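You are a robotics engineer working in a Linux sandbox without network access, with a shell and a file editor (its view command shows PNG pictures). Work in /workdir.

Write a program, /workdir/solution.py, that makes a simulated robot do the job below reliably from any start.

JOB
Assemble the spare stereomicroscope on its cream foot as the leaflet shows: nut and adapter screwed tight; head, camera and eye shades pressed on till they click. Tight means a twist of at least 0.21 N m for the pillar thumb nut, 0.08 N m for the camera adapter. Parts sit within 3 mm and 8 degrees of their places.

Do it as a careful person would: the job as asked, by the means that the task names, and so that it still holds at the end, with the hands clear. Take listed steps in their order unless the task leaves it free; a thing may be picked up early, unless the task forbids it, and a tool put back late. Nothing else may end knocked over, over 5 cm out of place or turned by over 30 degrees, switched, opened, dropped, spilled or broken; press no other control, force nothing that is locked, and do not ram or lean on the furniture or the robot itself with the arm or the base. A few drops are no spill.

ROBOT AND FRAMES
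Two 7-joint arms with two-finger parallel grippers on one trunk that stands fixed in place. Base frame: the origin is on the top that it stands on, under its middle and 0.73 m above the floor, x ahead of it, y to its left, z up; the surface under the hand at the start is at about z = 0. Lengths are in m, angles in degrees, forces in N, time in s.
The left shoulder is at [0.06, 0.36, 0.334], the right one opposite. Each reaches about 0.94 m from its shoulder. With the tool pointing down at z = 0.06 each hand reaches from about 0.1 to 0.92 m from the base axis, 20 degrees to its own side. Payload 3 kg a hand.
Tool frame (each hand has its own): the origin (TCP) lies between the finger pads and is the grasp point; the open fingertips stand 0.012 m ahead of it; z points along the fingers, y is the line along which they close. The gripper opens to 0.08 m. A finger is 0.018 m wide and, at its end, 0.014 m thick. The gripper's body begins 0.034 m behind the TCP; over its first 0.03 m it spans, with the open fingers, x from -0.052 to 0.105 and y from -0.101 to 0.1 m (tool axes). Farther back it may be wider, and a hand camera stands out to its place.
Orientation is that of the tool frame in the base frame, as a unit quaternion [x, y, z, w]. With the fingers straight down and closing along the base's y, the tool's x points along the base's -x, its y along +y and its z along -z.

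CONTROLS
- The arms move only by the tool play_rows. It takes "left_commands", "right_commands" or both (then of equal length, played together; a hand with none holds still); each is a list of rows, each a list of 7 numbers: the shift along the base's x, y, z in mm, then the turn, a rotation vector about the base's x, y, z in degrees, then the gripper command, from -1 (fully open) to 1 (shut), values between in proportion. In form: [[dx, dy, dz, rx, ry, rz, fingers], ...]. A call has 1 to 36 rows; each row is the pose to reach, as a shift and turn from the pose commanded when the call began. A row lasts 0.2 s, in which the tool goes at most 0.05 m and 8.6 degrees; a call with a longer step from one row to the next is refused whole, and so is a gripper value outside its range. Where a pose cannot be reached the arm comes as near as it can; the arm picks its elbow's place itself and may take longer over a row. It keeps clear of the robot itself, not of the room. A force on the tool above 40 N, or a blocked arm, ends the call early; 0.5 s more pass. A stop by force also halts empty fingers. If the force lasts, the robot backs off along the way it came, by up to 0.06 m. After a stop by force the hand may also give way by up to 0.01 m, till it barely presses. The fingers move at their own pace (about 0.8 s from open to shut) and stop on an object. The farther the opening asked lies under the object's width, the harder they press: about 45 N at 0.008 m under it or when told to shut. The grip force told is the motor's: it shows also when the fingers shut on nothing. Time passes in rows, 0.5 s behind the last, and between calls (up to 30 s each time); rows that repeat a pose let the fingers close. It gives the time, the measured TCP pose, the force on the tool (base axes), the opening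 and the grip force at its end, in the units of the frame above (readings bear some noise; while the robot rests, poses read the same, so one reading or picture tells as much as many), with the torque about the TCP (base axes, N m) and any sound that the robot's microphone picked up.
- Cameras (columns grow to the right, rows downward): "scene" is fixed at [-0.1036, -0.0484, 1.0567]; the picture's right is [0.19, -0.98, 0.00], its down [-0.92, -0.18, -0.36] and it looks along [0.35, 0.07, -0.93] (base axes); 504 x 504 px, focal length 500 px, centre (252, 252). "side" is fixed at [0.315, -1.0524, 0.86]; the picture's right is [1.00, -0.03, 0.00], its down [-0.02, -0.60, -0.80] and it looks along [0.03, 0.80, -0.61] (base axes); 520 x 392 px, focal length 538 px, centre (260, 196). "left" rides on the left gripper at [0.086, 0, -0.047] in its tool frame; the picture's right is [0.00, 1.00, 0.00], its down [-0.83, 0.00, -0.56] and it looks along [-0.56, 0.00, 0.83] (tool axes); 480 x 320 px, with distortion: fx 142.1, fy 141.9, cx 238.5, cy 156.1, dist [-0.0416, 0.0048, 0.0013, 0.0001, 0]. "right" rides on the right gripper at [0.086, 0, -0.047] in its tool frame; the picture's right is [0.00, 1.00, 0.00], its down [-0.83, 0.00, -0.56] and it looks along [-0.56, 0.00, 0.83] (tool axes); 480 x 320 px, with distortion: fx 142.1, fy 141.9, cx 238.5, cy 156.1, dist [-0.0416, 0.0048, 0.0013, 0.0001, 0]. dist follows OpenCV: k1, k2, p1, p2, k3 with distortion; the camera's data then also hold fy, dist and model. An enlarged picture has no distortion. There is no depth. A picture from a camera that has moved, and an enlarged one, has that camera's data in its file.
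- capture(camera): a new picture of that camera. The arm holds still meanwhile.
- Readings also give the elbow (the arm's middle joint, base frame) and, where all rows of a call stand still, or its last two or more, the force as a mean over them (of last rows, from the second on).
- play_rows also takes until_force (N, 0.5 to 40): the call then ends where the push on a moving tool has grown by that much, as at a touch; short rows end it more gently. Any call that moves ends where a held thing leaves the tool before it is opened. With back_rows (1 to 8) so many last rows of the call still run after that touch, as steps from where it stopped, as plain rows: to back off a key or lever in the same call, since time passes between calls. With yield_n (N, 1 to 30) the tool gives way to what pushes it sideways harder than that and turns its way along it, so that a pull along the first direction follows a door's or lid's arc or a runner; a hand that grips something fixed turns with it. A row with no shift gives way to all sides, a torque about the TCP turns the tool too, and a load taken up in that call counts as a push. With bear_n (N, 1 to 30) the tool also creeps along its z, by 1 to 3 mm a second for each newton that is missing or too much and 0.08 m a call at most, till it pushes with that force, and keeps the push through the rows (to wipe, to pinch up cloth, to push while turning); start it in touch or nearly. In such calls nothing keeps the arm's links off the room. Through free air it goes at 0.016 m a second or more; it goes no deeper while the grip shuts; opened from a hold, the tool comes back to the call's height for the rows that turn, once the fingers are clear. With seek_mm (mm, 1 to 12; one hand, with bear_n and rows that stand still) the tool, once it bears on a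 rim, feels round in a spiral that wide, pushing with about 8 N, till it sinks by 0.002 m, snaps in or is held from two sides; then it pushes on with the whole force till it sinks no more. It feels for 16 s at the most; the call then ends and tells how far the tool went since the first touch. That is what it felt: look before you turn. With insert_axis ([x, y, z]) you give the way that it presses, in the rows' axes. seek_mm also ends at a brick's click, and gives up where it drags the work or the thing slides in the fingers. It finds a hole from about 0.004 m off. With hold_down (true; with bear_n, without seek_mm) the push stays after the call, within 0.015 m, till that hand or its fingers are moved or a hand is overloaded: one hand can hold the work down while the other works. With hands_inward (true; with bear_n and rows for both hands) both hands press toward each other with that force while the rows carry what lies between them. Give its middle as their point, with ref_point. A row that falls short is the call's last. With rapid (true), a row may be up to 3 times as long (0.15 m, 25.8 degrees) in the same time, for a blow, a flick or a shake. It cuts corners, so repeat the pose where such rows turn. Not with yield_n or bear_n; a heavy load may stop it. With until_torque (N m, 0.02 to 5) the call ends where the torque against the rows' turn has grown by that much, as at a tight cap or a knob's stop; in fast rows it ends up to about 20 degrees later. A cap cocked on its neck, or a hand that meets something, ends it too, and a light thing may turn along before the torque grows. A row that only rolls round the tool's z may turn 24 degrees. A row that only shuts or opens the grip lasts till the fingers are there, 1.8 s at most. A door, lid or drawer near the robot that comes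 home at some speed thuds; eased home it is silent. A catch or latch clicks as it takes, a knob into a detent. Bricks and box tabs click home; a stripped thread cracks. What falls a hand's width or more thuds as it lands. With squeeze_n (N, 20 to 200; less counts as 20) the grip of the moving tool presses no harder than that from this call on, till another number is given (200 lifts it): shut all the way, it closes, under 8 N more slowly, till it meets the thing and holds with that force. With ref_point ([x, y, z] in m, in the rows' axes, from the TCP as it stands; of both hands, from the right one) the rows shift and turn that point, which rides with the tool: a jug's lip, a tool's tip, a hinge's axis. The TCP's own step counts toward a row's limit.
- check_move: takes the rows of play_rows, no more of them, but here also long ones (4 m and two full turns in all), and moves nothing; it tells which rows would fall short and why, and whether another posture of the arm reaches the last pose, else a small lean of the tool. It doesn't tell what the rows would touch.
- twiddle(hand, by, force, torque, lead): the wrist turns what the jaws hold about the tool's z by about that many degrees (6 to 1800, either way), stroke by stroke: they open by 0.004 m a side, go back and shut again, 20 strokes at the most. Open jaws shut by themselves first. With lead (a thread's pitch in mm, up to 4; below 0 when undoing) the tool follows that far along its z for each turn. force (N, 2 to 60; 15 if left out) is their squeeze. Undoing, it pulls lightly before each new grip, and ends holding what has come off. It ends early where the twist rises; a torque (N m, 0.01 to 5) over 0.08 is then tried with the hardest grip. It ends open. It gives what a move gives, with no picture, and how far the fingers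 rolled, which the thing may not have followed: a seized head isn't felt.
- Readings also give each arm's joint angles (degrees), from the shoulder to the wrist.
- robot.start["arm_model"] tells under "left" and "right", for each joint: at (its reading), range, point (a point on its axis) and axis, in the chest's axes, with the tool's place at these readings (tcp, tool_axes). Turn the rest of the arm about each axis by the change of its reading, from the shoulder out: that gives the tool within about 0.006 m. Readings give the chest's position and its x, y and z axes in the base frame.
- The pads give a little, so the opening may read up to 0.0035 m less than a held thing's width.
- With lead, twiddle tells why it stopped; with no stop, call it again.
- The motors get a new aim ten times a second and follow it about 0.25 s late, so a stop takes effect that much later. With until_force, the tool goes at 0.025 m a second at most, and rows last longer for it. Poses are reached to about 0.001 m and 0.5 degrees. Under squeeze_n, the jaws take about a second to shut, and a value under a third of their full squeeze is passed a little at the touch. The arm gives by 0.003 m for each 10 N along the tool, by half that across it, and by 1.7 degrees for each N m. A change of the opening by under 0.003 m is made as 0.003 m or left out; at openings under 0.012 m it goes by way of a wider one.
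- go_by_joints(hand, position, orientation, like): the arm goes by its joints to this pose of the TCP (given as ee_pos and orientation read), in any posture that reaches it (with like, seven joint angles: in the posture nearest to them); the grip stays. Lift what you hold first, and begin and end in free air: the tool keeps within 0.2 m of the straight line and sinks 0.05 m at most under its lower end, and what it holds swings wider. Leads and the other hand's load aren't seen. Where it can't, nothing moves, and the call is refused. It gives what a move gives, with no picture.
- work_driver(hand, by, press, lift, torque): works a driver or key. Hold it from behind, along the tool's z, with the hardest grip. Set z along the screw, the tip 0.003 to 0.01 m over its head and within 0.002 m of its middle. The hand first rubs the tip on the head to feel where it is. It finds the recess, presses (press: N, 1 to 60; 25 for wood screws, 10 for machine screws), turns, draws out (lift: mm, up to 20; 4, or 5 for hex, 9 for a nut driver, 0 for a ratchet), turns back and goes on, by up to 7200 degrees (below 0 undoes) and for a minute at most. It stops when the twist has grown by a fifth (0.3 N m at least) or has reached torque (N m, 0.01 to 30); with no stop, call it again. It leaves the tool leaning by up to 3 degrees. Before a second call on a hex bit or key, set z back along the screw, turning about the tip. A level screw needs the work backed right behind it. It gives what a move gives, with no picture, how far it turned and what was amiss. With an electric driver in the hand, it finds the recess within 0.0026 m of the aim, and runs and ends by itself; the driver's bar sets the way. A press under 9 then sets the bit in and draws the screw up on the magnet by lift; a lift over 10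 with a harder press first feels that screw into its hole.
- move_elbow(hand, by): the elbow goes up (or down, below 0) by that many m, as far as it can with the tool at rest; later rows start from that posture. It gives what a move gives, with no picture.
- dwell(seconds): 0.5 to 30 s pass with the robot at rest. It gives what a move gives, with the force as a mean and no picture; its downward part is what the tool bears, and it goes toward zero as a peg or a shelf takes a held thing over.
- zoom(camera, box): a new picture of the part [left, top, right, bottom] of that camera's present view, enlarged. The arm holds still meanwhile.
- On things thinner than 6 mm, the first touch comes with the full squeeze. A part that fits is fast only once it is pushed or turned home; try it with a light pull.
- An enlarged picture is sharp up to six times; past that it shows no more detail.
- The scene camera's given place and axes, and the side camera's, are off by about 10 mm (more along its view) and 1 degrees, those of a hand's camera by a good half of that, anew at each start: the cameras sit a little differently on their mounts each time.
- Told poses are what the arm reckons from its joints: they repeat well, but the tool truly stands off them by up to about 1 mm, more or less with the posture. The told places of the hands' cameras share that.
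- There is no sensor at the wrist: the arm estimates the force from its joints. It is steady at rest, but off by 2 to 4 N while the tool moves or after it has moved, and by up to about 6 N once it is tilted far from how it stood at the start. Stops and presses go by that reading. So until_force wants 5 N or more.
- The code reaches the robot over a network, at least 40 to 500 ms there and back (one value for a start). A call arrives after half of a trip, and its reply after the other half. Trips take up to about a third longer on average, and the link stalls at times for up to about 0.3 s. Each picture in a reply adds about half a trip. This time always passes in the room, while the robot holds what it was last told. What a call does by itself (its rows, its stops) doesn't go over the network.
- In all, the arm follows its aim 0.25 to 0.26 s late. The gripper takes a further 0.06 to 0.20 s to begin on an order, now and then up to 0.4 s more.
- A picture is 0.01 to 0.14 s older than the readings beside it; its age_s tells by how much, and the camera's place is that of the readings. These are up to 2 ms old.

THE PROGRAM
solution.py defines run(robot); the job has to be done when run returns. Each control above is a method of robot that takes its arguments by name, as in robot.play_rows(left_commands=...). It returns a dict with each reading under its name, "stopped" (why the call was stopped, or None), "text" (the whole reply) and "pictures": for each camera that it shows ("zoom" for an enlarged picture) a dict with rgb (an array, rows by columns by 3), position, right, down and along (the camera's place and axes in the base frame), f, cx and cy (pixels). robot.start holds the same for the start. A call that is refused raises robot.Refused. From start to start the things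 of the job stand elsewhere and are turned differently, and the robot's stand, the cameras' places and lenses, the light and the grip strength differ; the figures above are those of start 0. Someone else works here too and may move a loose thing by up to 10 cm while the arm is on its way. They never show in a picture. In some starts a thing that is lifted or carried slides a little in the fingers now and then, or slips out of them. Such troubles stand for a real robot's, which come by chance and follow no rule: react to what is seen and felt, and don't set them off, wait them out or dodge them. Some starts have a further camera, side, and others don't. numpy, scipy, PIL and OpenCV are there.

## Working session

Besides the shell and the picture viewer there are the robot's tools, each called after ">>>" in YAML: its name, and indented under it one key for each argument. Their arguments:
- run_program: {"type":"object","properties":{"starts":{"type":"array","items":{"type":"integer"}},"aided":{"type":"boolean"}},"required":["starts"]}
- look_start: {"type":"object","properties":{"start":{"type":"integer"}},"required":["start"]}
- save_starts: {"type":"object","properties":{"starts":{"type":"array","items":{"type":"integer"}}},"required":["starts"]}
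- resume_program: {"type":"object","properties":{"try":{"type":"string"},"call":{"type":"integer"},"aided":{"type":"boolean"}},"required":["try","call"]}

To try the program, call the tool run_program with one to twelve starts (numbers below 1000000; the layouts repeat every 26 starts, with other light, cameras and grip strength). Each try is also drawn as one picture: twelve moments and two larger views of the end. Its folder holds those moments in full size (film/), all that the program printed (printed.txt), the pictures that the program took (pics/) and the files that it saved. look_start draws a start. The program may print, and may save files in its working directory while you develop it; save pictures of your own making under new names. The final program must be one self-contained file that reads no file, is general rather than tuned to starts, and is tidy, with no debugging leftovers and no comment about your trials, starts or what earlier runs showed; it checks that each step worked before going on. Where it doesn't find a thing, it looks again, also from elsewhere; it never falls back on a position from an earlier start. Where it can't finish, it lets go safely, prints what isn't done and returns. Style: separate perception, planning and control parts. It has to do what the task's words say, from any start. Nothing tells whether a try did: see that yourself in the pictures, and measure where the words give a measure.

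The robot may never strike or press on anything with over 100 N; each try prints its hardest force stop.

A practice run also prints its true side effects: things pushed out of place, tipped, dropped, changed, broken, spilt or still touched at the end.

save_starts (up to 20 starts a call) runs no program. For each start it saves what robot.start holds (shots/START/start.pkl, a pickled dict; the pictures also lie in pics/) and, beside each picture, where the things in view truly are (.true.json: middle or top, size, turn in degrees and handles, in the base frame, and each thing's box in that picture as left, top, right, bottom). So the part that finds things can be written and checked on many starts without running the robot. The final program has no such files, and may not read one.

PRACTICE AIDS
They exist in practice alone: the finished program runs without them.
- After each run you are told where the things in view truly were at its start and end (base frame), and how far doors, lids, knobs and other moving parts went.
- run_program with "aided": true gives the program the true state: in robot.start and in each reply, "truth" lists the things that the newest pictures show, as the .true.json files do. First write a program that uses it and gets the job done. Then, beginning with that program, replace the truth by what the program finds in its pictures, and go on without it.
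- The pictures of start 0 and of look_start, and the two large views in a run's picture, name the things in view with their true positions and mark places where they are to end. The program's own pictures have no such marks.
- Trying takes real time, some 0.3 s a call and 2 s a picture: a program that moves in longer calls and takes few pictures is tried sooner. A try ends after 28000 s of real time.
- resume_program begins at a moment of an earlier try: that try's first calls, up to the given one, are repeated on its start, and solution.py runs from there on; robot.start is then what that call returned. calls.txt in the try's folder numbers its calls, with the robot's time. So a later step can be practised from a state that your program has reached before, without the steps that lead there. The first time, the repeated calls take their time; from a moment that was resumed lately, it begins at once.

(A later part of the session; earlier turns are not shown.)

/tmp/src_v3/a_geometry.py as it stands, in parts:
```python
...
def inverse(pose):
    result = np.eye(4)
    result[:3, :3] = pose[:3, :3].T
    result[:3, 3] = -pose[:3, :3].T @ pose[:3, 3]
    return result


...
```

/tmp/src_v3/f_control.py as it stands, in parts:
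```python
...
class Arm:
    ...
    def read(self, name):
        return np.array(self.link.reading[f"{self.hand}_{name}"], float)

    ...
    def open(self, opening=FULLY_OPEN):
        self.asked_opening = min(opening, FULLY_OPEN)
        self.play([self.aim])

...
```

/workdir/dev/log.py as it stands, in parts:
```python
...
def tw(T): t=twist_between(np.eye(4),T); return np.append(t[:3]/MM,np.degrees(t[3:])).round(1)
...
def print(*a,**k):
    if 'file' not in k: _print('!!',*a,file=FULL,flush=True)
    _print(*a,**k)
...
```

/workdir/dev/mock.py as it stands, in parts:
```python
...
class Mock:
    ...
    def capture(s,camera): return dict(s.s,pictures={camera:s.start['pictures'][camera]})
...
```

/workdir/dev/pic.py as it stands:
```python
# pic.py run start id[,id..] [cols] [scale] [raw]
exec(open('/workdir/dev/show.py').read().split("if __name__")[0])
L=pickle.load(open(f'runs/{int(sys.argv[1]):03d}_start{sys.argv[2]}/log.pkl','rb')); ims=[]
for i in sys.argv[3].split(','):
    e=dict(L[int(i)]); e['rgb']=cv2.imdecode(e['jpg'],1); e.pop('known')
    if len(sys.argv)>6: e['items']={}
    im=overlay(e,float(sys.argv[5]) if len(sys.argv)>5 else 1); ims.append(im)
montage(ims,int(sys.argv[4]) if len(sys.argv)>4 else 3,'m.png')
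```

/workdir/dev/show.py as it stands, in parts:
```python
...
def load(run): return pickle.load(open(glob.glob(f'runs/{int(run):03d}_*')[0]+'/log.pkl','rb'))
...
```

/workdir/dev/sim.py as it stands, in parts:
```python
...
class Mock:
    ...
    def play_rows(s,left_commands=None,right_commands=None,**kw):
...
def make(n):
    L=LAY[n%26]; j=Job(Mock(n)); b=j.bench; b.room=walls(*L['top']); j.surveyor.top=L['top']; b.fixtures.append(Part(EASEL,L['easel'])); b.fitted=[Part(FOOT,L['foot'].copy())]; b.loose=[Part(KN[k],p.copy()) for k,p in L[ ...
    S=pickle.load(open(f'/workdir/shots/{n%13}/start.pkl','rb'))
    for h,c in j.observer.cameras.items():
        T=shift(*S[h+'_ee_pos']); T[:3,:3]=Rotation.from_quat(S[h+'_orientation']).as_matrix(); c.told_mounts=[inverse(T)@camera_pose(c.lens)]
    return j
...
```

View /workdir/runs/067_start21/film.png

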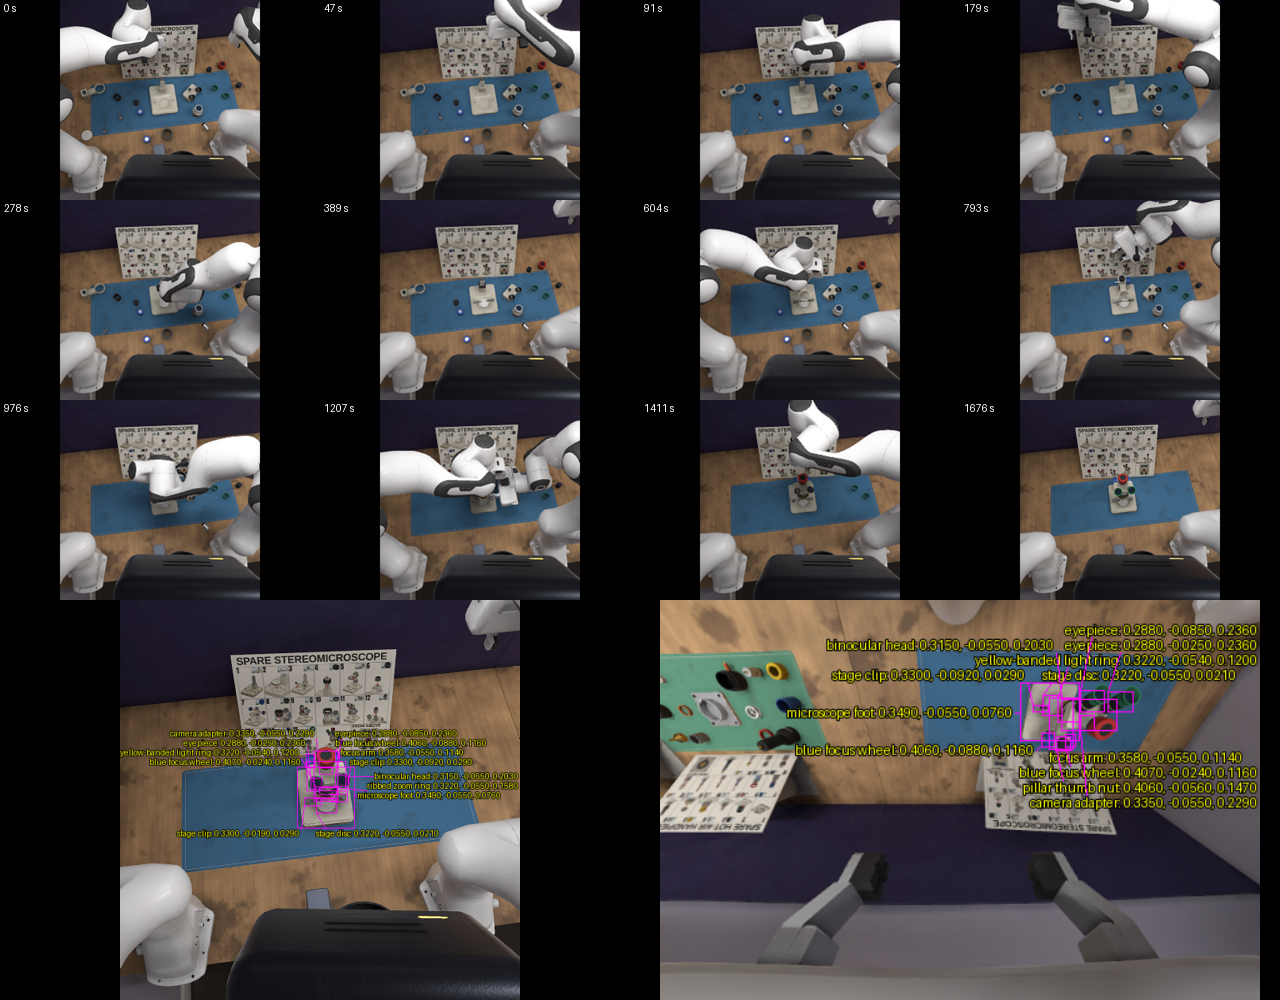

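```bash
cd /workdir; sed -n 519,532p runs/067_start21/calls.txt | cut -c1-330; ls runs/067_start21/ runs/067_start21/film; sed -n 1,135p src/e_planning.py; grep -n "STAND" -A8 src/b_xkit.py | head -40
```

```text
519 1061.3 s play_rows
520 1066.7 s play_rows
521 1067.8 s go_by_joints
522 1068.1 s zoom
523 1069.7 s play_rows
524 1070.0 s zoom
525 1071.3 s play_rows
526 1073.4 s play_rows
527 1075.3 s play_rows
528 1078.7 s play_rows
529 1080.8 s play_rows
530 1084.2 s play_rows
531 1085.4 s go_by_joints
532 1093.4 s play_rows
runs/067_start21/:
calls.txt
detail.txt
film
film.png
log.pkl
pics
printed.txt
solution.py
state.pkl

runs/067_start21/film:
00_0s.png
01_47s.png
02_91s.png
03_179s.png
04_278s.png
05_389s.png
06_604s.png
07_793s.png
08_976s.png
09_1207s.png
10_1411s.png
11_1676s.png
# ======================================================================================
# Planning: clearances, postures and routes
# ======================================================================================

@dataclass
class Block:
    """An obstacle: a rectangle of half sides `core`, grown by `radius`, +-`half` high in its pose."""
    pose: np.ndarray
    core: tuple
    radius: float
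    half: float


def post(x, y, radius, bottom, top):
    return Block(shift(x, y, (bottom + top) / 2), (0, 0), radius, (top - bottom) / 2)


def block_round(solid):
    half = (solid.top - solid.bottom) / 2
    return Block(solid.at @ shift(z=solid.bottom + half), solid.core, solid.radius, half)


def box(low, high, frame=np.eye(4)):
    half = np.subtract(high, low) / 2
    return Block(frame @ shift(*np.add(low, half)), half[:2], 0.0, half[2])


class Obstacles:
    FAR = 0.06

    def __init__(self, blocks):
        self.inverses = np.array([inverse(b.pose) for b in blocks])
        self.centres = np.array([b.pose[:3, 3] for b in blocks])
        self.sizes = np.array([[*b.core, b.radius, b.half] for b in blocks])
        self.bounds = np.hypot(np.hypot(*self.sizes.T[:2]) + self.sizes[:, 2], self.sizes[:, 3])

    def clearance(self, centres, radii):
        """The least gap, up to FAR, between the blocks and each set of balls (last axes: ball, xyz)."""
        points = centres.reshape(-1, 3)
        radii = np.broadcast_to(radii, centres.shape[:-1]).ravel()
        squares = (points ** 2).sum(1)[:, None] - 2 * points @ self.centres.T + (self.centres ** 2).sum(1)
        ball, block = np.nonzero(squares < (self.bounds + radii.max() + self.FAR) ** 2)
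        local = np.abs(np.einsum("nij,nj->ni", self.inverses[block, :3, :3], points[ball])
                       + self.inverses[block, :3, 3])
        sizes = self.sizes[block]
        outside = local[:, :2] - sizes[:, :2]
        across = np.hypot(*np.maximum(outside, 0).T) + np.minimum(outside.max(1), 0) - sizes[:, 2]
        along = local[:, 2] - sizes[:, 3]
        gaps = (np.hypot(np.maximum(across, 0), np.maximum(along, 0))
                + np.minimum(np.maximum(across, along), 0) - radii[ball])
        least = np.full(len(points), self.FAR)
        np.minimum.at(least, ball, gaps)
        return least.reshape(centres.shape[:-1]).min(axis=-1)


# The room round the arms' bases that the robot keeps its grippers' bodies out of, and the room that its fingers shun.
BERTHS = Obstacles([replace(block_round(solid), radius=solid.radius + 0.024) for solid in ARM_BASES])
FINGER_BERTHS = Obstacles([post(0.058, y, 0.106, 0.029, 0.4) for y in (-0.36, 0.36)])
SHOULDER_BERTH = 0.02       # what it keeps besides between one arm and the other's shoulder

# Balls that cover the right arm's links (the left arm is its mirror image): link, centre in its frame, radius.
LINK_BALLS = np.array([
    (0, 0, 0, -0.14, 0.06), (0, 0, 0, -0.07, 0.065), (0, 0, 0.075, 0, 0.062), (0, 0, -0.075, 0, 0.062),
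    (1, 0, -0.07, 0, 0.068), (1, 0, -0.13, 0, 0.06), (1, 0, -0.19, 0, 0.058),
    (2, 0, 0, -0.07, 0.06), (2, 0.04, 0, -0.03, 0.065), (3, 0, 0, 0.058, 0.062), (3, 0, 0, -0.058, 0.062),
    (3, -0.05, 0.035, 0, 0.064), (3, -0.0825, 0.08, 0, 0.06), (3, -0.0825, 0.14, 0, 0.06),
    (4, 0, 0.015, -0.19, 0.06), (4, 0, 0.06, -0.14, 0.045), (4, 0, 0.08, -0.08, 0.045), (4, 0, 0.075, 0, 0.06),
    (5, 0, 0, 0, 0.06), (5, 0.045, 0, 0, 0.058), (5, 0.088, 0.045, 0, 0.052), (5, 0.088, -0.02, 0, 0.052),
    (6, 0, 0, 0.075, 0.055)])
LINK_OF_BALL, LINK_RADII = LINK_BALLS[:, 0].astype(int), LINK_BALLS[:, 4]

# Balls that cover the gripper's body and its camera: centre in the tool frame, radius.
HAND_BALLS = np.array(
    [(x, y, -0.052, 0.018) for x in (-0.008, 0.008) for y in np.linspace(-0.086, 0.086, 13)]
    + [(0, y, -0.09, 0.036) for y in np.linspace(-0.07, 0.07, 5)]
    + [(-0.038, y, z, 0.018) for y in (-0.015, 0.015) for z in (-0.055, -0.08)]
    + [(0.089, 0, -0.057, 0.023), (0.058, 0, -0.08, 0.016), (0, 0, -0.125, 0.046)])


@cache
def hand_balls(opening):
    """The balls of the gripper with its fingers at this opening."""
    finger = np.array([(x, y, z, 0.004) for x in (-0.0055, 0.0055) for y in (0.004, 0.0105) for z in (0.008, -0.003)]
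                      + [(x, 0.001, 0.011, 0.001) for x in (-0.008, 0.008)]
                      + [(0, 0.016, -0.014, 0.009), (0, 0.023, -0.026, 0.01)])
    finger[:, 1] += opening / 2
    return np.vstack([HAND_BALLS, finger, finger * (1, -1, 1, 1)])


def link_centres(frames, side):
    local = LINK_BALLS[:, 1:4].copy()
    local[LINK_OF_BALL == 4, 1] *= side
    links = np.take(frames, LINK_OF_BALL, axis=-3)
    return np.einsum("...bij,bj->...bi", links[..., :3, :3], local) + links[..., :3, 3]


def arm_solids(kinematics, posture):
    """Solids round an arm's links."""
    centres = link_centres(kinematics.frames(posture), kinematics.side)
    return [rod("robot", radius / MM, -radius / MM, radius / MM, at=shift(*centre))
            for centre, radius in zip(centres, LINK_RADII)]


def carried(tools, balls):
    """The centres of balls that ride with the tool, for any array of tool poses."""
    return balls[:, :3] @ np.swapaxes(tools[..., :3, :3], -1, -2) + tools[..., None, :3, 3]


def arm_balls(kinematics, posture, opening):
    """The balls of a whole arm with its gripper, in the base frame."""
    frames, gripper = kinematics.frames(posture), hand_balls(opening)
    centres = np.vstack([link_centres(frames, kinematics.side), carried(frames[-1], gripper)])
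    return np.column_stack([centres, np.append(LINK_RADII, gripper[:, 3])])


def fine_path(poses, step=0.025, swing=10.0):
    path = [poses[0]]
    for start, end in zip(poses, poses[1:]):
        count = int(max(gap(start, end) / step, np.linalg.norm(rotation_between(start, end)) / swing)) + 1
        path += [blend(start, end, (index + 1) / count) for index in range(count)]
    return path


def thinned(poses, step=0.035, swing=7.0):
    """Keeps of a dense path, without its first pose, as few poses as the length of a row allows."""
    kept = [poses[0]]
    for pose, following in zip(poses[1:], poses[2:]):
        if gap(kept[-1], following) > step or np.linalg.norm(rotation_between(kept[-1], following)) > swing:
            kept.append(pose)
    return kept[1:] + [poses[-1]]


def shortfall(value, comfortable):
    """0 where a margin is comfortable, rising to 1 where none is left."""
    return np.clip(1 - value / comfortable, 0, 1) ** 2
114:STAND = Kind("robot's stand", [rod("black", 49, 0, 88), rod("black", 1, 87, 110, core=(96, 27), at=mm(-22)),
115-                               rod("black", 26, 0, 900, at=mm(-14, 0, 108) @ turn(y=-9)), *ARM_BASES])
116-EASEL = Kind("leaflet", [
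117-    rod("cream", 1, -4, 0, core=(149, 210), at=mm(z=4) @ turn(y=-61) @ mm(150)),
118-    rod("metal", 1, 0, 3, core=(94, 210), at=mm(95))], period=360)
119-FOOT = Kind("microscope foot", [
120-    rod("cream", 15.5, 0, 15.6, bevel=1, core=(56.8, 71.8)),
121-    rod("cream", 8, 15.6, 18.5, core=(57.6, 45.7), at=mm(y=-26.8)),
122-    tube("cream", 28.8, 28.9, 18.4, 18.5, at=mm(y=-27)),
```

```bash
cd /workdir; python3 dev/pic.py 67 21 111 112; grep -l "leant on\|robot's body" runs/0[3-9]*/detail.txt runs/0[3-9]*/printed.txt 2>/dev/null
```

```text
runs/031_start1/detail.txt
runs/040_start4/detail.txt
runs/041_start6/detail.txt
runs/042_start10/detail.txt
runs/042_start11/detail.txt
runs/042_start8/detail.txt
runs/042_start9/detail.txt
runs/045_start30/detail.txt
runs/051_start34/detail.txt
runs/067_start21/detail.txt
runs/043_start9/printed.txt
runs/050_start30/printed.txt
runs/067_start21/printed.txt
```

View /workdir/m.png

```text
read_image /workdir/m.png failed: ret.returncode=1, ret.stderr=b'convert: the picture is 53760x320 pixels; each side may be at most 4096\n'
```

```bash
cd /workdir; sed -n 135,321p src/e_planning.py; grep -n "ARM_BASES" -B1 -A6 src/b_xkit.py | head -24; grep -h -m2 "leant on\|robot's body" runs/04[0-5]_*/detail.txt runs/051_start34/detail.txt runs/050_start30/printed.txt | cut -c1-240
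```

```text
    return np.clip(1 - value / comfortable, 0, 1) ** 2


PARKED = np.array([0.0, -45.0, 0.0, 120.0, 0.0, 105.0, 0.0])
RAISED = np.array([0.0, -15.0, 0.0, 120.0, 0.0, 75.0, 0.0])


def raised(posture, share):
    """A posture that keeps the arm's and the hand's headings but is partly lifted into free air."""
    high = RAISED.copy()
    high[0], high[6] = posture[0] + posture[2], posture[6]
    return posture + share * (high - posture)


class Planner:
    """Plans for one arm among obstacles that stand still. It foresees the postures that rows lead to."""

    def __init__(self, kinematics, blocks):
        self.kinematics = kinematics
        self.obstacles = Obstacles(blocks)

    def arm_clearance(self, postures):
        """The least gap of the links to the room, and of the wrist and hand to the arm itself."""
        frames = self.kinematics.frames(postures)
        centres = link_centres(frames, self.kinematics.side)
        moving, outer, inner = LINK_OF_BALL > 1, LINK_OF_BALL > 4, LINK_OF_BALL < 2
        room = self.obstacles.clearance(centres[:, moving], LINK_RADII[moving])
        table = (centres[:, moving, 2] - LINK_RADII[moving]).min(axis=1)
        far = np.concatenate([centres[:, outer], carried(frames[:, -1], HAND_BALLS)], axis=1)
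        apart = np.linalg.norm(far[:, :, None] - centres[:, None, inner], axis=-1)
        itself = apart - np.append(LINK_RADII[outer], HAND_BALLS[:, 3])[:, None] - LINK_RADII[inner]
        return np.minimum(np.minimum(room, table), itself.min(axis=(1, 2)) - 0.015)

    def hand_clearance(self, tools, balls):
        """The least gap of the gripper to the obstacles; below 0 too where it would meet the table."""
        tools = np.asarray(tools)
        centres = carried(tools, balls)
        table = (centres[..., 2] - balls[:, 3]).min(axis=-1) - MM
        room, bulky = self.obstacles.clearance(centres, balls[:, 3]), balls[:, 3] > 0.015
        radii = balls[:, 3] + 11 * MM * (bulky & (balls[:, 0] < 0.05))
        for berths, which in ((BERTHS, bulky), (FINGER_BERTHS, ~bulky)):
            if which.any():
                room = np.minimum(room, berths.clearance(centres[..., which, :], radii[which]))
        return np.where(table < 0, table, room)

    def foresee(self, postures, path):
        """The run of postures along a path of tool poses from each posture, and how far the joints can follow it."""
        runs, counts = np.repeat(postures[:, None], len(path), axis=1), np.zeros(len(postures), int)
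        for index, pose in enumerate(path):
            moved, reached = self.kinematics.track(postures, pose)
            counts += ((counts == index) & reached & (np.abs(moved - postures).max(axis=1) < 25)
                       & (self.kinematics.slack(moved) > 1))
            if counts.max() <= index:
                break
            postures = runs[:, index] = np.where(counts[:, None] > index, moved, postures)
        return runs, counts

    def strain(self, runs):
        """How awkward each run of postures is: near a joint's end, an obstacle or full stretch. Infinite if unsafe."""
        slack = self.kinematics.slack(runs).min(axis=1)
        room = self.arm_clearance(runs.reshape(-1, 7)).reshape(len(runs), -1).min(axis=1)
        strain = 4 * shortfall(slack, 16) + 5 * shortfall(room, 0.05) + 3 * shortfall(runs[..., 3].min(axis=1) - 25, 40)
        return np.where((slack > 2.5) & (room > 0.005), strain, np.inf)

    def best_run(self, path):
        """The cost of the least awkward run of postures along a path of tool poses, and that run."""
        postures = self.kinematics.postures(path[0], 2.0)
        postures = postures[self.kinematics.slack(postures) > 2.5]
        if not len(postures):
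            return np.inf, None
        elbows = self.kinematics.frames(postures)[:, 3, 2, 3]
        oddness = 20 * (elbows.max() - elbows) + ((postures[:, 2::2] / (70, 130, 200)) ** 2).sum(axis=1)
        chosen = []
        for index in np.argsort(oddness)[:np.count_nonzero(oddness < 8)]:
            if len(chosen) < 10 and (np.abs(postures[chosen] - postures[index]).max(axis=1) > 15).all():
                chosen.append(index)
        if not chosen:
            return np.inf, None
        runs, counts = self.foresee(postures[chosen], path)
        costs = np.where(counts == len(path), self.strain(runs) + oddness[chosen], np.inf)
        return float(costs.min()), runs[costs.argmin()]


def leg(start, end):
    """The postures on the straight way from one posture to another, without the first."""
    return np.linspace(start, end, int(np.abs(end - start).max() / 2.5) + 2)[1:]


class Router:
    """Finds a way through free air from one posture to the pose of another. Gaps may be small only near its ends."""
    MARGIN, DRIFT = 0.025, 20.0
    random = np.random.default_rng(0)

    def __init__(self, planner, start, goal, balls):
        self.planner, self.kinematics, self.balls = planner, planner.kinematics, balls
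        self.ends = np.array([start, goal])
        tools = self.kinematics.tool(self.ends)
        self.marks = carried(tools, balls[::8])
        self.hand_gaps, self.arm_gaps = self.hand_gap(tools) - 0.002, planner.arm_clearance(self.ends) - 0.01

    def hand_gap(self, tools):
        table = (carried(tools, self.balls)[..., 2] - self.balls[:, 3]).min(axis=-1)
        return np.minimum(self.planner.hand_clearance(tools, self.balls), table)

    def free(self, postures, leeway=0.0):
        tools = self.kinematics.tool(postures)
        away = np.abs(carried(tools, self.balls[::8])[:, None] - self.marks).max(axis=(2, 3))
        hand, arm = (np.minimum((gaps + 0.1 * away).min(axis=1), self.MARGIN) for gaps in (self.hand_gaps, self.arm_gaps))
        return ((self.hand_gap(tools) > hand - leeway / 4)
                & (self.planner.arm_clearance(postures) > arm - leeway * (arm > 0.02)))

    def sample(self):
        posture = raised(self.ends[0] + self.random.random() * (self.ends[1] - self.ends[0]), self.random.random())
        posture += self.random.normal(0, 1, 7) * (20, 18, 3, 18, 15, 22, 40)
        return np.clip(posture, self.kinematics.low + 8, self.kinematics.high - 8)

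    def grow(self, tree, target):
        """Lengthens the nearest branch of a tree toward a posture. Tells whether it got there."""
        branch = min(tree, key=lambda branch: (np.abs(branch[-1] - target) * (3, 3, 3, 3, 1, 2, 1)).sum())
        postures = leg(branch[-1], target)
        count = np.append(self.free(postures), False).argmin()
        tree += [branch + [postures[index]] for index in range((count - 1) % 8, count, 8)]
        return count == len(postures)

    def seedling(self, posture):
        """A tree whose branches lead straight away from a posture: up, ahead, outward, and back along the fingers."""
        tool, tree = self.kinematics.tool(posture), [[posture]]
        for way in np.array([UP, (1, 0, 1), (1, 0, 0), (1, -self.kinematics.side, 0), -tool[:3, 2]]):
            path = [along(tool, unit(way), length) for length in np.arange(0.02, 0.25, 0.02)]
            (run,), (count,) = self.planner.foresee(posture[None], path)
            count = min(count, np.append(self.free(run), False).argmin())
            tree += [[posture, *run[:end]] for end in range(count, 0, -4)]
        return tree

    def explore(self, attempts=250):
        """Corner postures of a free way, found by growing a tree from each end; None if the trees do not meet."""
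        trees = [self.seedling(posture) for posture in self.ends]
        for attempt in range(attempts):
            one, other = trees[attempt % 2], trees[1 - attempt % 2]
            self.grow(one, self.sample())
            if self.grow(other, one[-1][-1]):
                return trees[0][-1] + trees[1][-1][::-1]
        return None

    def promising(self):
        """A quick guess at whether there is a way."""
        return max(map(len, self.seedling(self.ends[1]))) > 5 or bool(self.explore(60))

    def shortened(self, corners):
        kept = [0]
        while kept[-1] < len(corners) - 1:
            kept.append(next((index for index in range(len(corners) - 1, kept[-1] + 1, -1)
                              if self.free(leg(corners[kept[-1]], corners[index])).all()), kept[-1] + 1))
        return [corners[index] for index in kept]

    def candidates(self):
        start, goal = self.ends
        for first, last in ((0, 0), (0.3, 0.3), (0, 0.5), (0.5, 0), (0.6, 0.6), (1, 1)):
            yield [start, raised(start, first), raised(goal, last), goal]
        for corners in filter(None, (self.explore() for _ in range(5))):
            yield self.shortened(corners)

    def stages(self, postures):
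        """Cuts a way where rows would let the elbow drift off it. Each stage is its tool poses and its last posture."""
        stages = []
        while len(postures) > 1 and len(stages) < 12:
            tools = self.kinematics.tool(postures)
            (foreseen,), (count,) = self.planner.foresee(postures[:1], tools[1:])
            if not count:
                return None
            foreseen = foreseen[:count]
            close = np.abs(foreseen - postures[1:count + 1]).max(axis=1) < self.DRIFT
            count = max(np.append(close & self.free(foreseen, 0.008), False).argmin(), 1)
            stages.append((thinned(tools[:count + 1]), postures[count]))
            postures = postures[count:]
        return stages if len(postures) == 1 else None

    def way(self):
        """The stages of a free way, or None."""
        for corners in self.candidates():
            postures = np.vstack([corners[0], *map(leg, corners, corners[1:])])
            stages = self.free(postures).all() and self.stages(postures)
            if stages:
                return stages
        return None


110-
111:ARM_BASES = [solid.moved(mm(60, side * 360)) for side in (1, -1) for solid in (
112-    rod("cream", 10, 0, 20, core=(74, 85), at=mm(-70)), rod("cream", 72, 0, 60, core=(40, 0), at=mm(-40)),
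113-    rod("cream", 64, 60, 140, core=(20, 0), at=mm(-20)), rod("cream", 57, 140, 330))]
114-STAND = Kind("robot's stand", [rod("black", 49, 0, 88), rod("black", 1, 87, 110, core=(96, 27), at=mm(-22)),
115:                               rod("black", 26, 0, 900, at=mm(-14, 0, 108) @ turn(y=-9)), *ARM_BASES])
116-EASEL = Kind("leaflet", [
117-    rod("cream", 1, -4, 0, core=(149, 210), at=mm(z=4) @ turn(y=-61) @ mm(150)),
118-    rod("metal", 1, 0, 3, core=(94, 210), at=mm(95))], period=360)
119-FOOT = Kind("microscope foot", [
120-    rod("cream", 15.5, 0, 15.6, bevel=1, core=(56.8, 71.8)),
121-    rod("cream", 8, 15.6, 18.5, core=(57.6, 45.7), at=mm(y=-26.8)),
      # 383 play_rows  {'right hand out of reach, approached as far as the arm can': "row 5 (row 5: the arm would meet the robot's body; short by 0.003 m and 5.0 degrees)"}
      # 2259 play_rows  {'right hand out of reach, approached as far as the arm can': "row 20 (row 20: the arm would meet the robot's body; short by 0.006 m and 1.0 degrees)"}
      # 485 play_rows  {'right hand out of reach, approached as far as the arm can': "row 3 (row 3: the arm would meet the robot's body; short by 0.004 m and 0.0 degrees)"}
      # 486 play_rows  {'right hand out of reach, approached as far as the arm can': "row 1 (row 1: the arm would meet the robot's body; short by 0.004 m and 0.0 degrees)"}
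      # 25 play_rows stopped in row 11 (left hand): the arm was blocked; the commanded pose is now the measured one {'the left forearm leant on something, up to 23 N': ''}
      # 26 play_rows stopped in row 1 (left hand): the arm was blocked (forearm on something outside); the commanded pose is now the measured one {'the left forearm leant on something, up to 46 N': '', 'hardest press of base, trunk or arm s
      # 617 play_rows  {'left hand out of reach, approached as far as the arm can': "row 4 (row 4: the arm would meet the robot's body; short by 0.004 m and 0.0 degrees)"}
      # 618 play_rows  {'left hand out of reach, approached as far as the arm can': "row 1 (row 1: the arm would meet the robot's body; short by 0.004 m and 0.0 degrees)"}
      # 392 play_rows  {'left hand out of reach, approached as far as the arm can': "row 3 (row 3: the arm would meet the robot's body; short by 0.022 m and 0.0 degrees)"}
      # 28 play_rows stopped in row 11 (left hand): the arm was blocked (forearm on something outside); the commanded pose is now the measured one {'the left forearm leant on something, up to 48 N': '', 'hardest press of base, trunk or arm 
      # 613 play_rows  {'left hand out of reach, approached as far as the arm can': "row 7 (row 7: the arm would meet the robot's body; short by 0.005 m and 0.0 degrees)"}
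      # 614 play_rows  {'left hand out of reach, approached as far as the arm can': "row 1 (row 1: the arm would meet the robot's body; short by 0.005 m and 0.0 degrees)"}
      # 434 play_rows  {'left hand out of reach, approached as far as the arm can': "row 2 (row 2: the arm would meet the robot's body; short by 0.007 m and 0.0 degrees)"}
      # 435 play_rows  {'left hand out of reach, approached as far as the arm can': "row 1 (row 1: the arm would meet the robot's body; short by 0.004 m and 0.0 degrees)"}
1 left hand would fall short: row 13 (row 13: the arm would meet the robot's body; short by 0.0 m and 9.0 degrees; another posture of the arm reaches the last pose)
```

```bash
cd /workdir; cat dev/pic.py | head -20; cat > dev/t_x.py <<'E'
import sys; A=sys.argv[1:]; sys.argv=sys.argv[:1]
exec(open('/workdir/dev/sim.py').read())
L=pickle.load(open('runs/067_start21/log.pkl','rb')); j=make(8)
cam=j.observer.cameras['left']
for i in (111,112):
    P=L[i]['pose']; T=P@inverse(cam.told_mounts[0]); print(i,tw(T),T[:3,:3].round(2).T, {k:tw(v) for k,v in L[i]['items'].items()})
E
python3 dev/t_x.py; ls runs/067_start21/pics | sed -n 1,3p; ls runs/067_start21/pics | wc -l; sed -n 421p runs/067_start21/detail.txt; grep -n "^52[6-9]" runs/067_start21/calls.txt
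```

```text
# pic.py run start id[,id..] [cols] [scale] [raw]
exec(open('/workdir/dev/show.py').read().split("if __name__")[0])
L=pickle.load(open(f'runs/{int(sys.argv[1]):03d}_start{sys.argv[2]}/log.pkl','rb')); ims=[]
for i in sys.argv[3].split(','):
    e=dict(L[int(i)]); e['rgb']=cv2.imdecode(e['jpg'],1); e.pop('known')
    if len(sys.argv)>6: e['items']={}
    im=overlay(e,float(sys.argv[5]) if len(sys.argv)>5 else 1); ims.append(im)
montage(ims,int(sys.argv[4]) if len(sys.argv)>4 else 3,'m.png')
111 [ 155.7 -265.   113.6   29.6 -131.8   13.1] [[-0.63 -0.3   0.71]
 [-0.43  0.9  -0.01]
 [-0.64 -0.31 -0.7 ]] {'camera adapter': array([ 136.4, -270.4,   14.1, -111.6,  -27.9, -111.6])}
112 [ 161.2 -264.3   52.5   32.3 -131.3   14.2] [[-0.62 -0.32  0.71]
 [-0.47  0.88 -0.01]
 [-0.63 -0.34 -0.7 ]] {'camera adapter': array([ 136.8, -270.3,   14. , -110.9,  -28.8, -111. ])}
000_left.json
000_left.png
000_right.json
396
      # 528 play_rows stopped in row 1 (left hand): the arm was blocked (hand on the robot's body); the commanded pose is now the measured one {'the left wrist leant on something, up to 40 N': '', 'hardest press of base, trunk or arm so far': '33 N'}
526:526 1073.4 s play_rows
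527:527 1075.3 s play_rows
528:528 1078.7 s play_rows
529:529 1080.8 s play_rows
```

```bash
cd /workdir; cp solution.py /tmp/log_build.py; cat > solution.py <<'E'
import numpy as np, cv2
def show(r):
    print({k:v for k,v in r.items() if k not in('text','pictures','arm_model','truth') and 'chest' not in k})
def snap(robot,tag):
    for c in ('scene','left','right','side'):
        try:
            r=robot.capture(camera=c); cv2.imwrite(f'{tag}_{c}.png',r['pictures'][c]['rgb'][...,::-1])
        except Exception as e: print(c,e)
def run(robot):
    show(robot.start); snap(robot,'a')
    for i in range(4):
        r=robot.play_rows(left_commands=[[0,0,7.5,0,0,0,1]]); show(r)
    snap(robot,'b')
E
```

```text
(no output)
```

>>> resume_program:
  try: "067_start21"
  call: 527
  aided: true

```text
start 21: the program ran to its end; ended at 1083 s after 12 calls; force stops 0; side effects: ms tube is still touched; picture: runs/068_start21/film.png
truly, at the start (base frame, m): microscope foot middle [0.34, -0.06, 0.076], turned -90.0 degrees; stage disc middle [0.188, 0.367, 0.005], turned 108.0 degrees; stage clip middle [0.271, 0.188, 0.009], turned 11.0 degrees; stage clip middle [0.205, 0.268, 0.009], turned -27.0 degrees; stop collar middle [0.384, 0.197, 0.012], turned -133.0 degrees; focus arm middle [0.435, 0.326, 0.024], turned 17.0 degrees; blue focus wheel middle [0.28, 0.076, 0.01], turned 64.0 degrees; blue focus wheel middle [0.125, 0.056, 0.01], turned 103.0 degrees; yellow-banded light ring middle [0.137, -0.053, 0.018], turned -50.0 degrees; zoom objective middle [0.235, -0.23, 0.044], turned -87.0 degrees; ribbed zoom ring middle [0.152, -0.469, 0.01], turned 87.0 degrees; eyepiece middle [0.483, -0.349, 0.025], turned -52.0 degrees; eyepiece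 middle [0.361, -0.493, 0.025], turned -128.0 degrees; pillar thumb nut middle [0.341, 0.094, 0.01], turned -175.0 degrees; binocular head middle [0.348, -0.223, 0.035], turned -48.0 degrees; camera adapter middle [0.154, -0.261, 0.015], turned -151.0 degrees
truly, at the end (base frame, m): microscope foot middle [0.34, -0.06, 0.076], turned -90.0 degrees; stop collar middle [0.397, -0.059, 0.078], turned -89.0 degrees; focus arm middle [0.35, -0.06, 0.114], turned -90.0 degrees; blue focus wheel middle [0.398, -0.091, 0.116], turned 0.0 degrees; blue focus wheel middle [0.398, -0.027, 0.116], turned 0.0 degrees; eyepiece middle [0.483, -0.349, 0.025], turned -52.0 degrees; eyepiece middle [0.361, -0.493, 0.025], turned -128.0 degrees; pillar thumb nut middle [0.397, -0.059, 0.147], turned 73.0 degrees; binocular head middle [0.307, -0.059, 0.203], turned -90.0 degrees; camera adapter middle [0.153, -0.26, 0.044], turned -159.0 degrees; red camera module middle [0.511, -0.437, 0.017], turned -60.0 degrees; green eye shade middle [0.314, -0.413, 0.009], turned -84.0 degrees; green eye shade middle [0.371, -0.362, 0.009], turned 108.0 degrees
 'right_width': 0.0651, 'right_gripper_force': 0.0, 'right_joint angles': [1.6, -45.0, -0.8, 120.0, -0.6, 105.2, 0.6], 'right_elbow': [-0.1051, -0.3661, 0.6158], "left joints allow a turn about the tool's z of": [40.0, 0.0]}
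{'stopped': None, 't': 1078.9, 'left_ee_pos': [0.1571, -0.258, 0.032], 'left_orientation': [-0.234, 0.895, -0.099, -0.366], 'left_wrist_force': [-0.2, -0.2, -0.7], 'left_wrist_torque': [0.07, 0.07, 0.0], 'left_width': 0.0288, 'left_gripper_force': 29.9, 'left_joint angles': [68.2, 42.1, 5.8, 107.9, 68.5, 43.2, 43.9], 'left_elbow': [0.1529, 0.1041, 0.513], 'right_ee_pos': [0.332, -0.3602, 0.5879], 'right_orientation': [-0.002, 1.0, 0.0, -0.001], 'right_wrist_force': [-0.2, 1.2, 0.3], 'right_wrist_torque': [-0.15, -0.14, -0.01], 'right_width': 0.0651, 'right_gripper_force': 0.0, 'right_joint angles': [1.6, -45.0, -0.8, 120.0, -0.6, 105.2, 0.6], 'right_elbow': [-0.1051, -0.3661, 0.6158], "left joints allow a turn about the tool's z of": [40.0, 0.0]}
{'stopped': None, 't': 1079.9, 'left_ee_pos': [0.157, -0.2579, 0.0402], 'left_orientation': [-0.233, 0.895, -0.099, -0.367], 'left_wrist_force': [0.2, -0.7, -1.1], 'left_wrist_torque': [0.14, 0.13, 0.01], 'left_width': 0.0288, 'left_gripper_force': 30.0, 'left_joint angles': [68.2, 41.0, 5.7, 108.4, 68.2, 43.5, 44.5], 'left_elbow': [0.1518, 0.107, 0.5191], 'right_ee_pos': [0.332, -0.3602, 0.5879], 'right_orientation': [-0.002, 1.0, 0.0, -0.001], 'right_wrist_force': [-0.2, 1.1, 0.3], 'right_wrist_torque': [-0.14, -0.15, -0.01], 'right_width': 0.0651, 'right_gripper_force': 0.0, 'right_joint angles': [1.6, -45.0, -0.8, 120.0, -0.6, 105.2, 0.6], 'right_elbow': [-0.1051, -0.3661, 0.6158], "left joints allow a turn about the tool's z of": [40.0, 0.0]}
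{'stopped': None, 't': 1080.9, 'left_ee_pos': [0.1569, -0.2577, 0.0473], 'left_orientation': [-0.234, 0.895, -0.1, -0.367], 'left_wrist_force': [-0.7, -1.0, -1.6], 'left_wrist_torque': [0.12, -0.01, 0.07], 'left_width': 0.0288, 'left_gripper_force': 29.9, 'left_joint angles': [68.2, 40.0, 5.7, 109.0, 67.8, 43.7, 45.1], 'left_elbow': [0.1509, 0.1099, 0.5231], 'right_ee_pos': [0.332, -0.3602, 0.5879], 'right_orientation': [-0.002, 1.0, 0.0, -0.001], 'right_wrist_force': [-0.2, 1.1, 0.1], 'right_wrist_torque': [-0.14, -0.14, -0.01], 'right_width': 0.0651, 'right_gripper_force': 0.1, 'right_joint angles': [1.6, -45.0, -0.8, 120.0, -0.6, 105.2, 0.6], 'right_elbow': [-0.1051, -0.3661, 0.6158], "left joints allow a turn about the tool's z of": [40.0, 0.0]}
```

```bash
cd /workdir; cut -c1-700 runs/068_start21/printed.txt | head -2; python3 - <<'E'
import cv2,numpy as np,glob
ims=[cv2.imread(f) for f in sorted(glob.glob('/workdir/runs/068_start21/a_*.png'))]
print(sorted(glob.glob('/workdir/runs/068_start21/a_*.png')))
ims=[cv2.resize(i,None,fx=504/i.shape[0],fy=504/i.shape[0]) for i in ims]
cv2.imwrite('/workdir/m.png',np.hstack(ims))
E
cat > solution.py <<'E'
import numpy as np, cv2
def snap(robot,tag):
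    for c in ('scene','left','right'):
        r=robot.capture(camera=c); cv2.imwrite(f'{tag}_{c}.png',r['pictures'][c]['rgb'][...,::-1])
def run(robot):
    snap(robot,'a'); print(robot.start['text'][:1500])
E
```

```text
{'stopped': None, 't': 1075.3, 'left_ee_pos': [0.1574, -0.2582, 0.0175], 'left_orientation': [-0.234, 0.895, -0.1, -0.367], 'left_wrist_force': [-1.1, -0.9, 0.0], 'left_mean force': [-1.23, -0.88, 0.06], 'left_wrist_torque': [0.25, -0.18, -0.08], 'left_width': 0.0288, 'left_gripper_force': 30.4, 'left_joint angles': [68.2, 44.2, 5.8, 106.7, 69.2, 42.8, 42.7], 'left_elbow': [0.156, 0.0981, 0.5041], 'right_ee_pos': [0.332, -0.3602, 0.5879], 'right_orientation': [-0.002, 1.0, 0.0, -0.001], 'right_wrist_force': [-0.4, 1.2, 0.2], 'right_mean force': [-0.24, 1.11, 0.2], 'right_wrist_torque': [-0.15, -0.16, -0.01], 'right_width': 0.0651, 'right_gripper_force': 0.1, 'right_joint angles': [1.6, -45.0
{'stopped': None, 't': 1078.0, 'left_ee_pos': [0.1573, -0.258, 0.0238], 'left_orientation': [-0.234, 0.895, -0.099, -0.366], 'left_wrist_force': [-2.2, -2.0, -0.9], 'left_wrist_torque': [0.19, -0.19, 0.06], 'left_width': 0.0288, 'left_gripper_force': 29.6, 'left_joint angles': [68.3, 43.2, 5.8, 107.2, 68.8, 43.0, 43.3], 'left_elbow': [0.1549, 0.1, 0.508], 'right_ee_pos': [0.332, -0.3602, 0.5879], 'right_orientation': [-0.002, 1.0, 0.0, -0.001], 'right_wrist_force': [-0.2, 1.0, 0.2], 'right_wrist_torque': [-0.13, -0.15, -0.01], 'right_width': 0.0651, 'right_gripper_force': 0.0, 'right_joint angles': [1.6, -45.0, -0.8, 120.0, -0.6, 105.2, 0.6], 'right_elbow': [-0.1051, -0.3661, 0.6158], "left 
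['/workdir/runs/068_start21/a_left.png', '/workdir/runs/068_start21/a_right.png', '/workdir/runs/068_start21/a_scene.png', '/workdir/runs/068_start21/a_side.png']
```

View /workdir/m.png

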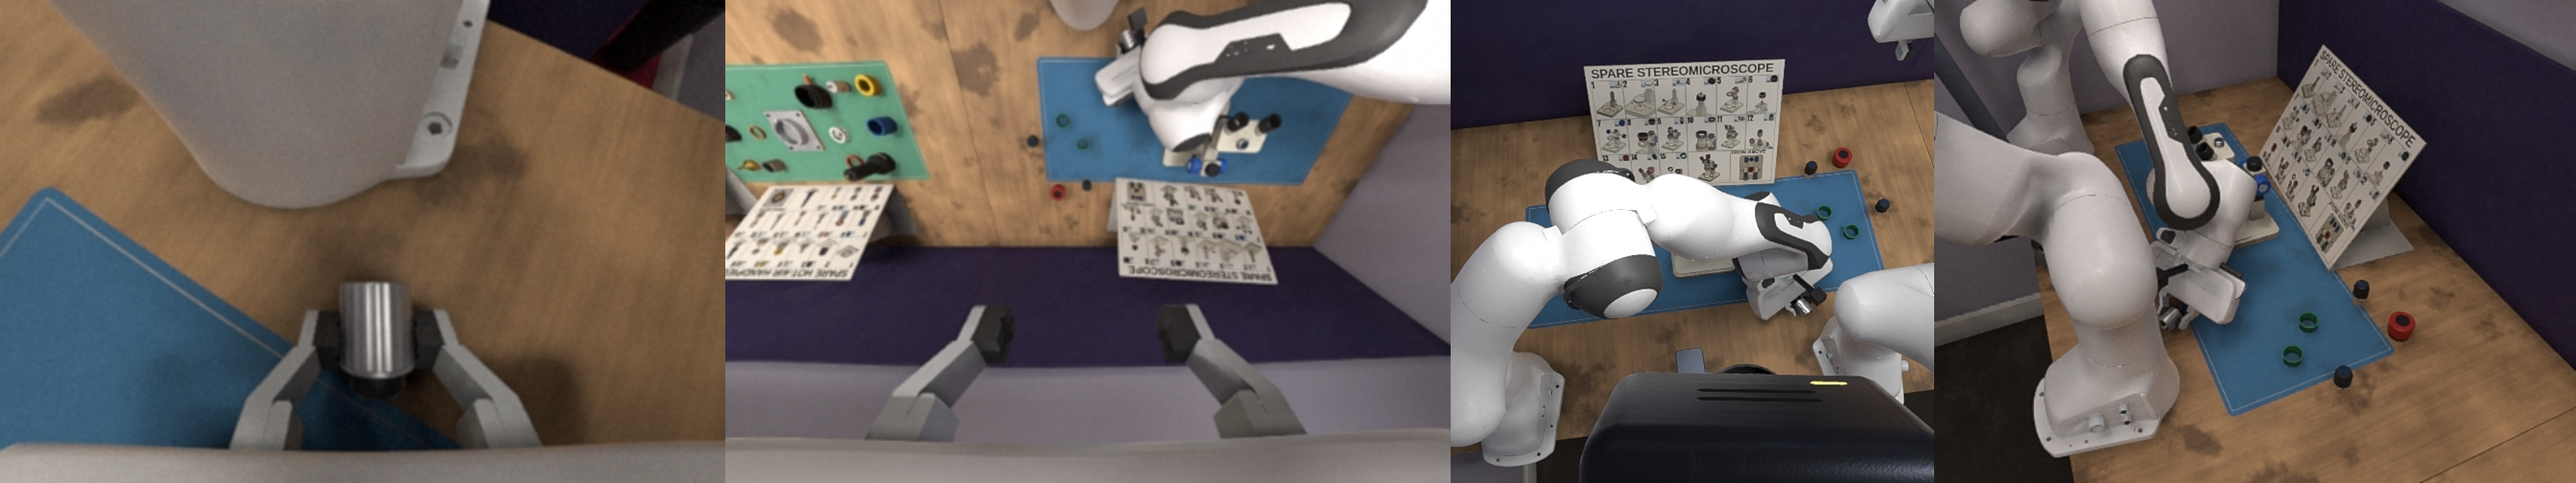

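>>> resume_program:
  try: "067_start21"
  call: 528
  aided: true

```text
start 21: the program ran to its end; ended at 1080 s after 3 calls; force stops 0; side effects: ms tube is still touched; picture: runs/069_start21/film.png
truly, at the start (base frame, m): microscope foot middle [0.34, -0.06, 0.076], turned -90.0 degrees; stage disc middle [0.188, 0.367, 0.005], turned 108.0 degrees; stage clip middle [0.271, 0.188, 0.009], turned 11.0 degrees; stage clip middle [0.205, 0.268, 0.009], turned -27.0 degrees; stop collar middle [0.384, 0.197, 0.012], turned -133.0 degrees; focus arm middle [0.435, 0.326, 0.024], turned 17.0 degrees; blue focus wheel middle [0.28, 0.076, 0.01], turned 64.0 degrees; blue focus wheel middle [0.125, 0.056, 0.01], turned 103.0 degrees; yellow-banded light ring middle [0.137, -0.053, 0.018], turned -50.0 degrees; zoom objective middle [0.235, -0.23, 0.044], turned -87.0 degrees; ribbed zoom ring middle [0.152, -0.469, 0.01], turned 87.0 degrees; eyepiece middle [0.483, -0.349, 0.025], turned -52.0 degrees; eyepiece middle [0.361, -0.493, 0.025], turned -128.0 degrees; pillar thumb nut middle [0.341, 0.094, 0.01], turned -175.0 degrees; binocular head middle [0.348, -0.223, 0.035], turned -48.0 degrees; camera adapter middle [0.154, -0.261, 0.015], turned -151.0 degrees
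truly, at the end (base frame, m): microscope foot middle [0.349, -0.055, 0.076], turned -90.0 degrees; stop collar middle [0.406, -0.056, 0.078], turned -90.0 degrees; focus arm middle [0.358, -0.055, 0.114], turned -91.0 degrees; blue focus wheel middle [0.406, -0.088, 0.116], turned -1.0 degrees; blue focus wheel middle [0.407, -0.024, 0.116], turned -1.0 degrees; yellow-banded light ring middle [0.323, -0.054, 0.12], turned 66.0 degrees; ribbed zoom ring middle [0.324, -0.054, 0.158], turned -124.0 degrees; eyepiece middle [0.483, -0.349, 0.025], turned -52.0 degrees; eyepiece middle [0.361, -0.493, 0.025], turned -128.0 degrees; pillar thumb nut middle [0.406, -0.056, 0.147], turned 72.0 degrees; binocular head middle [0.317, -0.056, 0.203], turned -76.0 degrees; camera adapter middle [0.147, -0.262, 0.018], turned 74.0 degrees; red camera module middle [0.511, -0.437, 0.017], turned -60.0 degrees; green eye shade middle [0.314, -0.413, 0.009], turned -84.0 degrees; green eye shade middle [0.371, -0.362, 0.009], turned 108.0 degrees
t: 1078.7
left_ee_pos: [0.1511, -0.2596, 0.0208]
left_orientation: [-0.228, 0.894, -0.101, -0.372]
left_wrist_force: [-0.6, -1.2, -2.5]
left_wrist_torque: [0.16, 0.04, 0.04]
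left_width: 0.0288
left_gripper_force: 29.9
left_joint angles: [13.3, 80.0, 59.8, 110.2, -38.4, 26.5, 108.4]
left_elbow: [0.3541, 0.2169, 0.3481]
right_ee_pos: [0.3322, -0.3598, 0.588]
right_orientation: [-0.003, 1.0, 0.0, -0.001]
right_wrist_force: [-1.1, 1.0, 0.0]
right_wrist_torque: [-0.09, -0.17, 0.02]
right_width: 0.0651
right_gripper_force: 0.0
right_joint angles: [1.6, -45.0, -0.8, 119.9, -0.6, 105.1, 0.6]
right_elbow: [-0.105, -0.366, 0.616]
left joints allow a turn about the tool's z of: [40.0, 0.0]
the left wrist leant on something, up to 40 N
chest position: [-0.0002, 0.0001, 0.334]
chest axes: [[1.0, 0.0001, 0.0], [-0.0001, 1.0, 0.0], [0.0, 0.0, 1.0]]
hardest press of base, trunk or arm so far: 33 N
stops so far: 1
stopped in row 1 (left hand): the arm was blocked (hand on the robot's body); the commanded pose is now the measured one
```

```bash
cd /workdir; cat > solution.py <<'E'
import numpy as np, cv2
def show(r): print(r['t'],r['stopped'],r['left_ee_pos'],r['left_joint angles'],[ (k,v) for k,v in r.items() if 'reach' in k or 'leant' in k or 'allow' in k])
def run(robot):
    zs=[7.5,15,22.5,30,53,76,100]
    for n in (4,5,6,7):
        print(n,robot.check_move(left_commands=[[0,0,z,0,0,0,1] for z in zs[:n]])['text'][:400].replace('\n',' | '))
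    for d in ((2,-2),(-2,-2),(-4,-4),(-3,-7)):
        print(d,robot.check_move(left_commands=[[d[0]*z/100,d[1]*z/100,z,0,0,0,1] for z in zs])['text'][:400].replace('\n',' | '))
    show(robot.play_rows(left_commands=[[0,0,z,0,0,0,1] for z in zs]))
E
```

```text
(no output)
```

>>> resume_program:
  try: "067_start21"
  call: 527
  aided: true

```text
start 21: the program ran to its end; ended at 1080 s after 9 calls; force stops 0; side effects: ms tube is still touched; picture: runs/070_start21/film.png
truly, at the start (base frame, m): microscope foot middle [0.34, -0.06, 0.076], turned -90.0 degrees; stage disc middle [0.188, 0.367, 0.005], turned 108.0 degrees; stage clip middle [0.271, 0.188, 0.009], turned 11.0 degrees; stage clip middle [0.205, 0.268, 0.009], turned -27.0 degrees; stop collar middle [0.384, 0.197, 0.012], turned -133.0 degrees; focus arm middle [0.435, 0.326, 0.024], turned 17.0 degrees; blue focus wheel middle [0.28, 0.076, 0.01], turned 64.0 degrees; blue focus wheel middle [0.125, 0.056, 0.01], turned 103.0 degrees; yellow-banded light ring middle [0.137, -0.053, 0.018], turned -50.0 degrees; zoom objective middle [0.235, -0.23, 0.044], turned -87.0 degrees; ribbed zoom ring middle [0.152, -0.469, 0.01], turned 87.0 degrees; eyepiece middle [0.483, -0.349, 0.025], turned -52.0 degrees; eyepiece middle [0.361, -0.493, 0.025], turned -128.0 degrees; pillar thumb nut middle [0.341, 0.094, 0.01], turned -175.0 degrees; binocular head middle [0.348, -0.223, 0.035], turned -48.0 degrees; camera adapter middle [0.154, -0.261, 0.015], turned -151.0 degrees
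truly, at the end (base frame, m): microscope foot middle [0.34, -0.06, 0.076], turned -90.0 degrees; stage disc middle [0.314, -0.059, 0.021], turned -59.0 degrees; stop collar middle [0.397, -0.059, 0.078], turned -89.0 degrees; focus arm middle [0.35, -0.06, 0.114], turned -90.0 degrees; blue focus wheel middle [0.398, -0.091, 0.116], turned 0.0 degrees; blue focus wheel middle [0.398, -0.027, 0.116], turned 0.0 degrees; eyepiece middle [0.483, -0.349, 0.025], turned -52.0 degrees; eyepiece middle [0.361, -0.493, 0.025], turned -128.0 degrees; pillar thumb nut middle [0.397, -0.059, 0.147], turned 73.0 degrees; binocular head middle [0.307, -0.059, 0.203], turned -90.0 degrees; camera adapter middle [0.153, -0.26, 0.115], turned -102.0 degrees; red camera module middle [0.511, -0.437, 0.017], turned -60.0 degrees; green eye shade middle [0.314, -0.413, 0.009], turned -84.0 degrees; green eye shade middle [0.371, -0.362, 0.009], turned 108.0 degrees
4 every row is in reach
5 every row is in reach
6 every row is in reach
7 every row is in reach
(2, -2) every row is in reach
(-2, -2) every row is in reach
(-4, -4) left hand would fall short: row 2, 3, 4, 5, 6, 7 (row 2: the arm would meet the robot's body; short by 0.007 m and 0.0 degrees; another posture of the arm reaches the last pose)
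(-3, -7) left hand would fall short: row 2, 3, 4, 5, 6, 7 (row 2: the arm would meet the robot's body; short by 0.008 m and 0.0 degrees; another posture of the arm reaches the last pose)
1079.7 None [0.1575, -0.258, 0.1177] [68.0, 31.3, 5.3, 112.3, 63.6, 47.2, 51.5] [("left joints allow a turn about the tool's z of", [340.0, -70.0])]
```

```bash
cd /workdir; cat > solution.py <<'E'
import numpy as np, cv2
def show(r): print(r['t'],r['stopped'],r['left_ee_pos'],r['left_joint angles'],[ (k,v) for k,v in r.items() if 'reach' in k or 'leant' in k or 'allow' in k])
def run(robot):
    zs=[7.5,15,22.5,30,53,76,100]
    for d in ((-4,0),(-4.8,-.7),(-6,-1),(-8,-2),(-20,-20)):
        r=robot.check_move(left_commands=[[d[0]*z/100,d[1]*z/100,z,0,0,0,1] for z in zs]); print(d,r)
    d=(-4.8,-.7)
    show(robot.play_rows(left_commands=[[d[0]*z/100,d[1]*z/100,z,0,0,0,1] for z in zs]))
E
python3 - <<'E'
import json,glob
for f in sorted(glob.glob('/workdir/runs/067_start21/pics/*.json')):
    if 'true' in f: continue
    n=f.split('/')[-1]
    if n[:3] in('522','524'): print(n,open(f).read()[:400])
E
ls runs/067_start21/pics | tail -4
```

```text
871_zoom.json
871_zoom.png
888_zoom.json
888_zoom.png
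```

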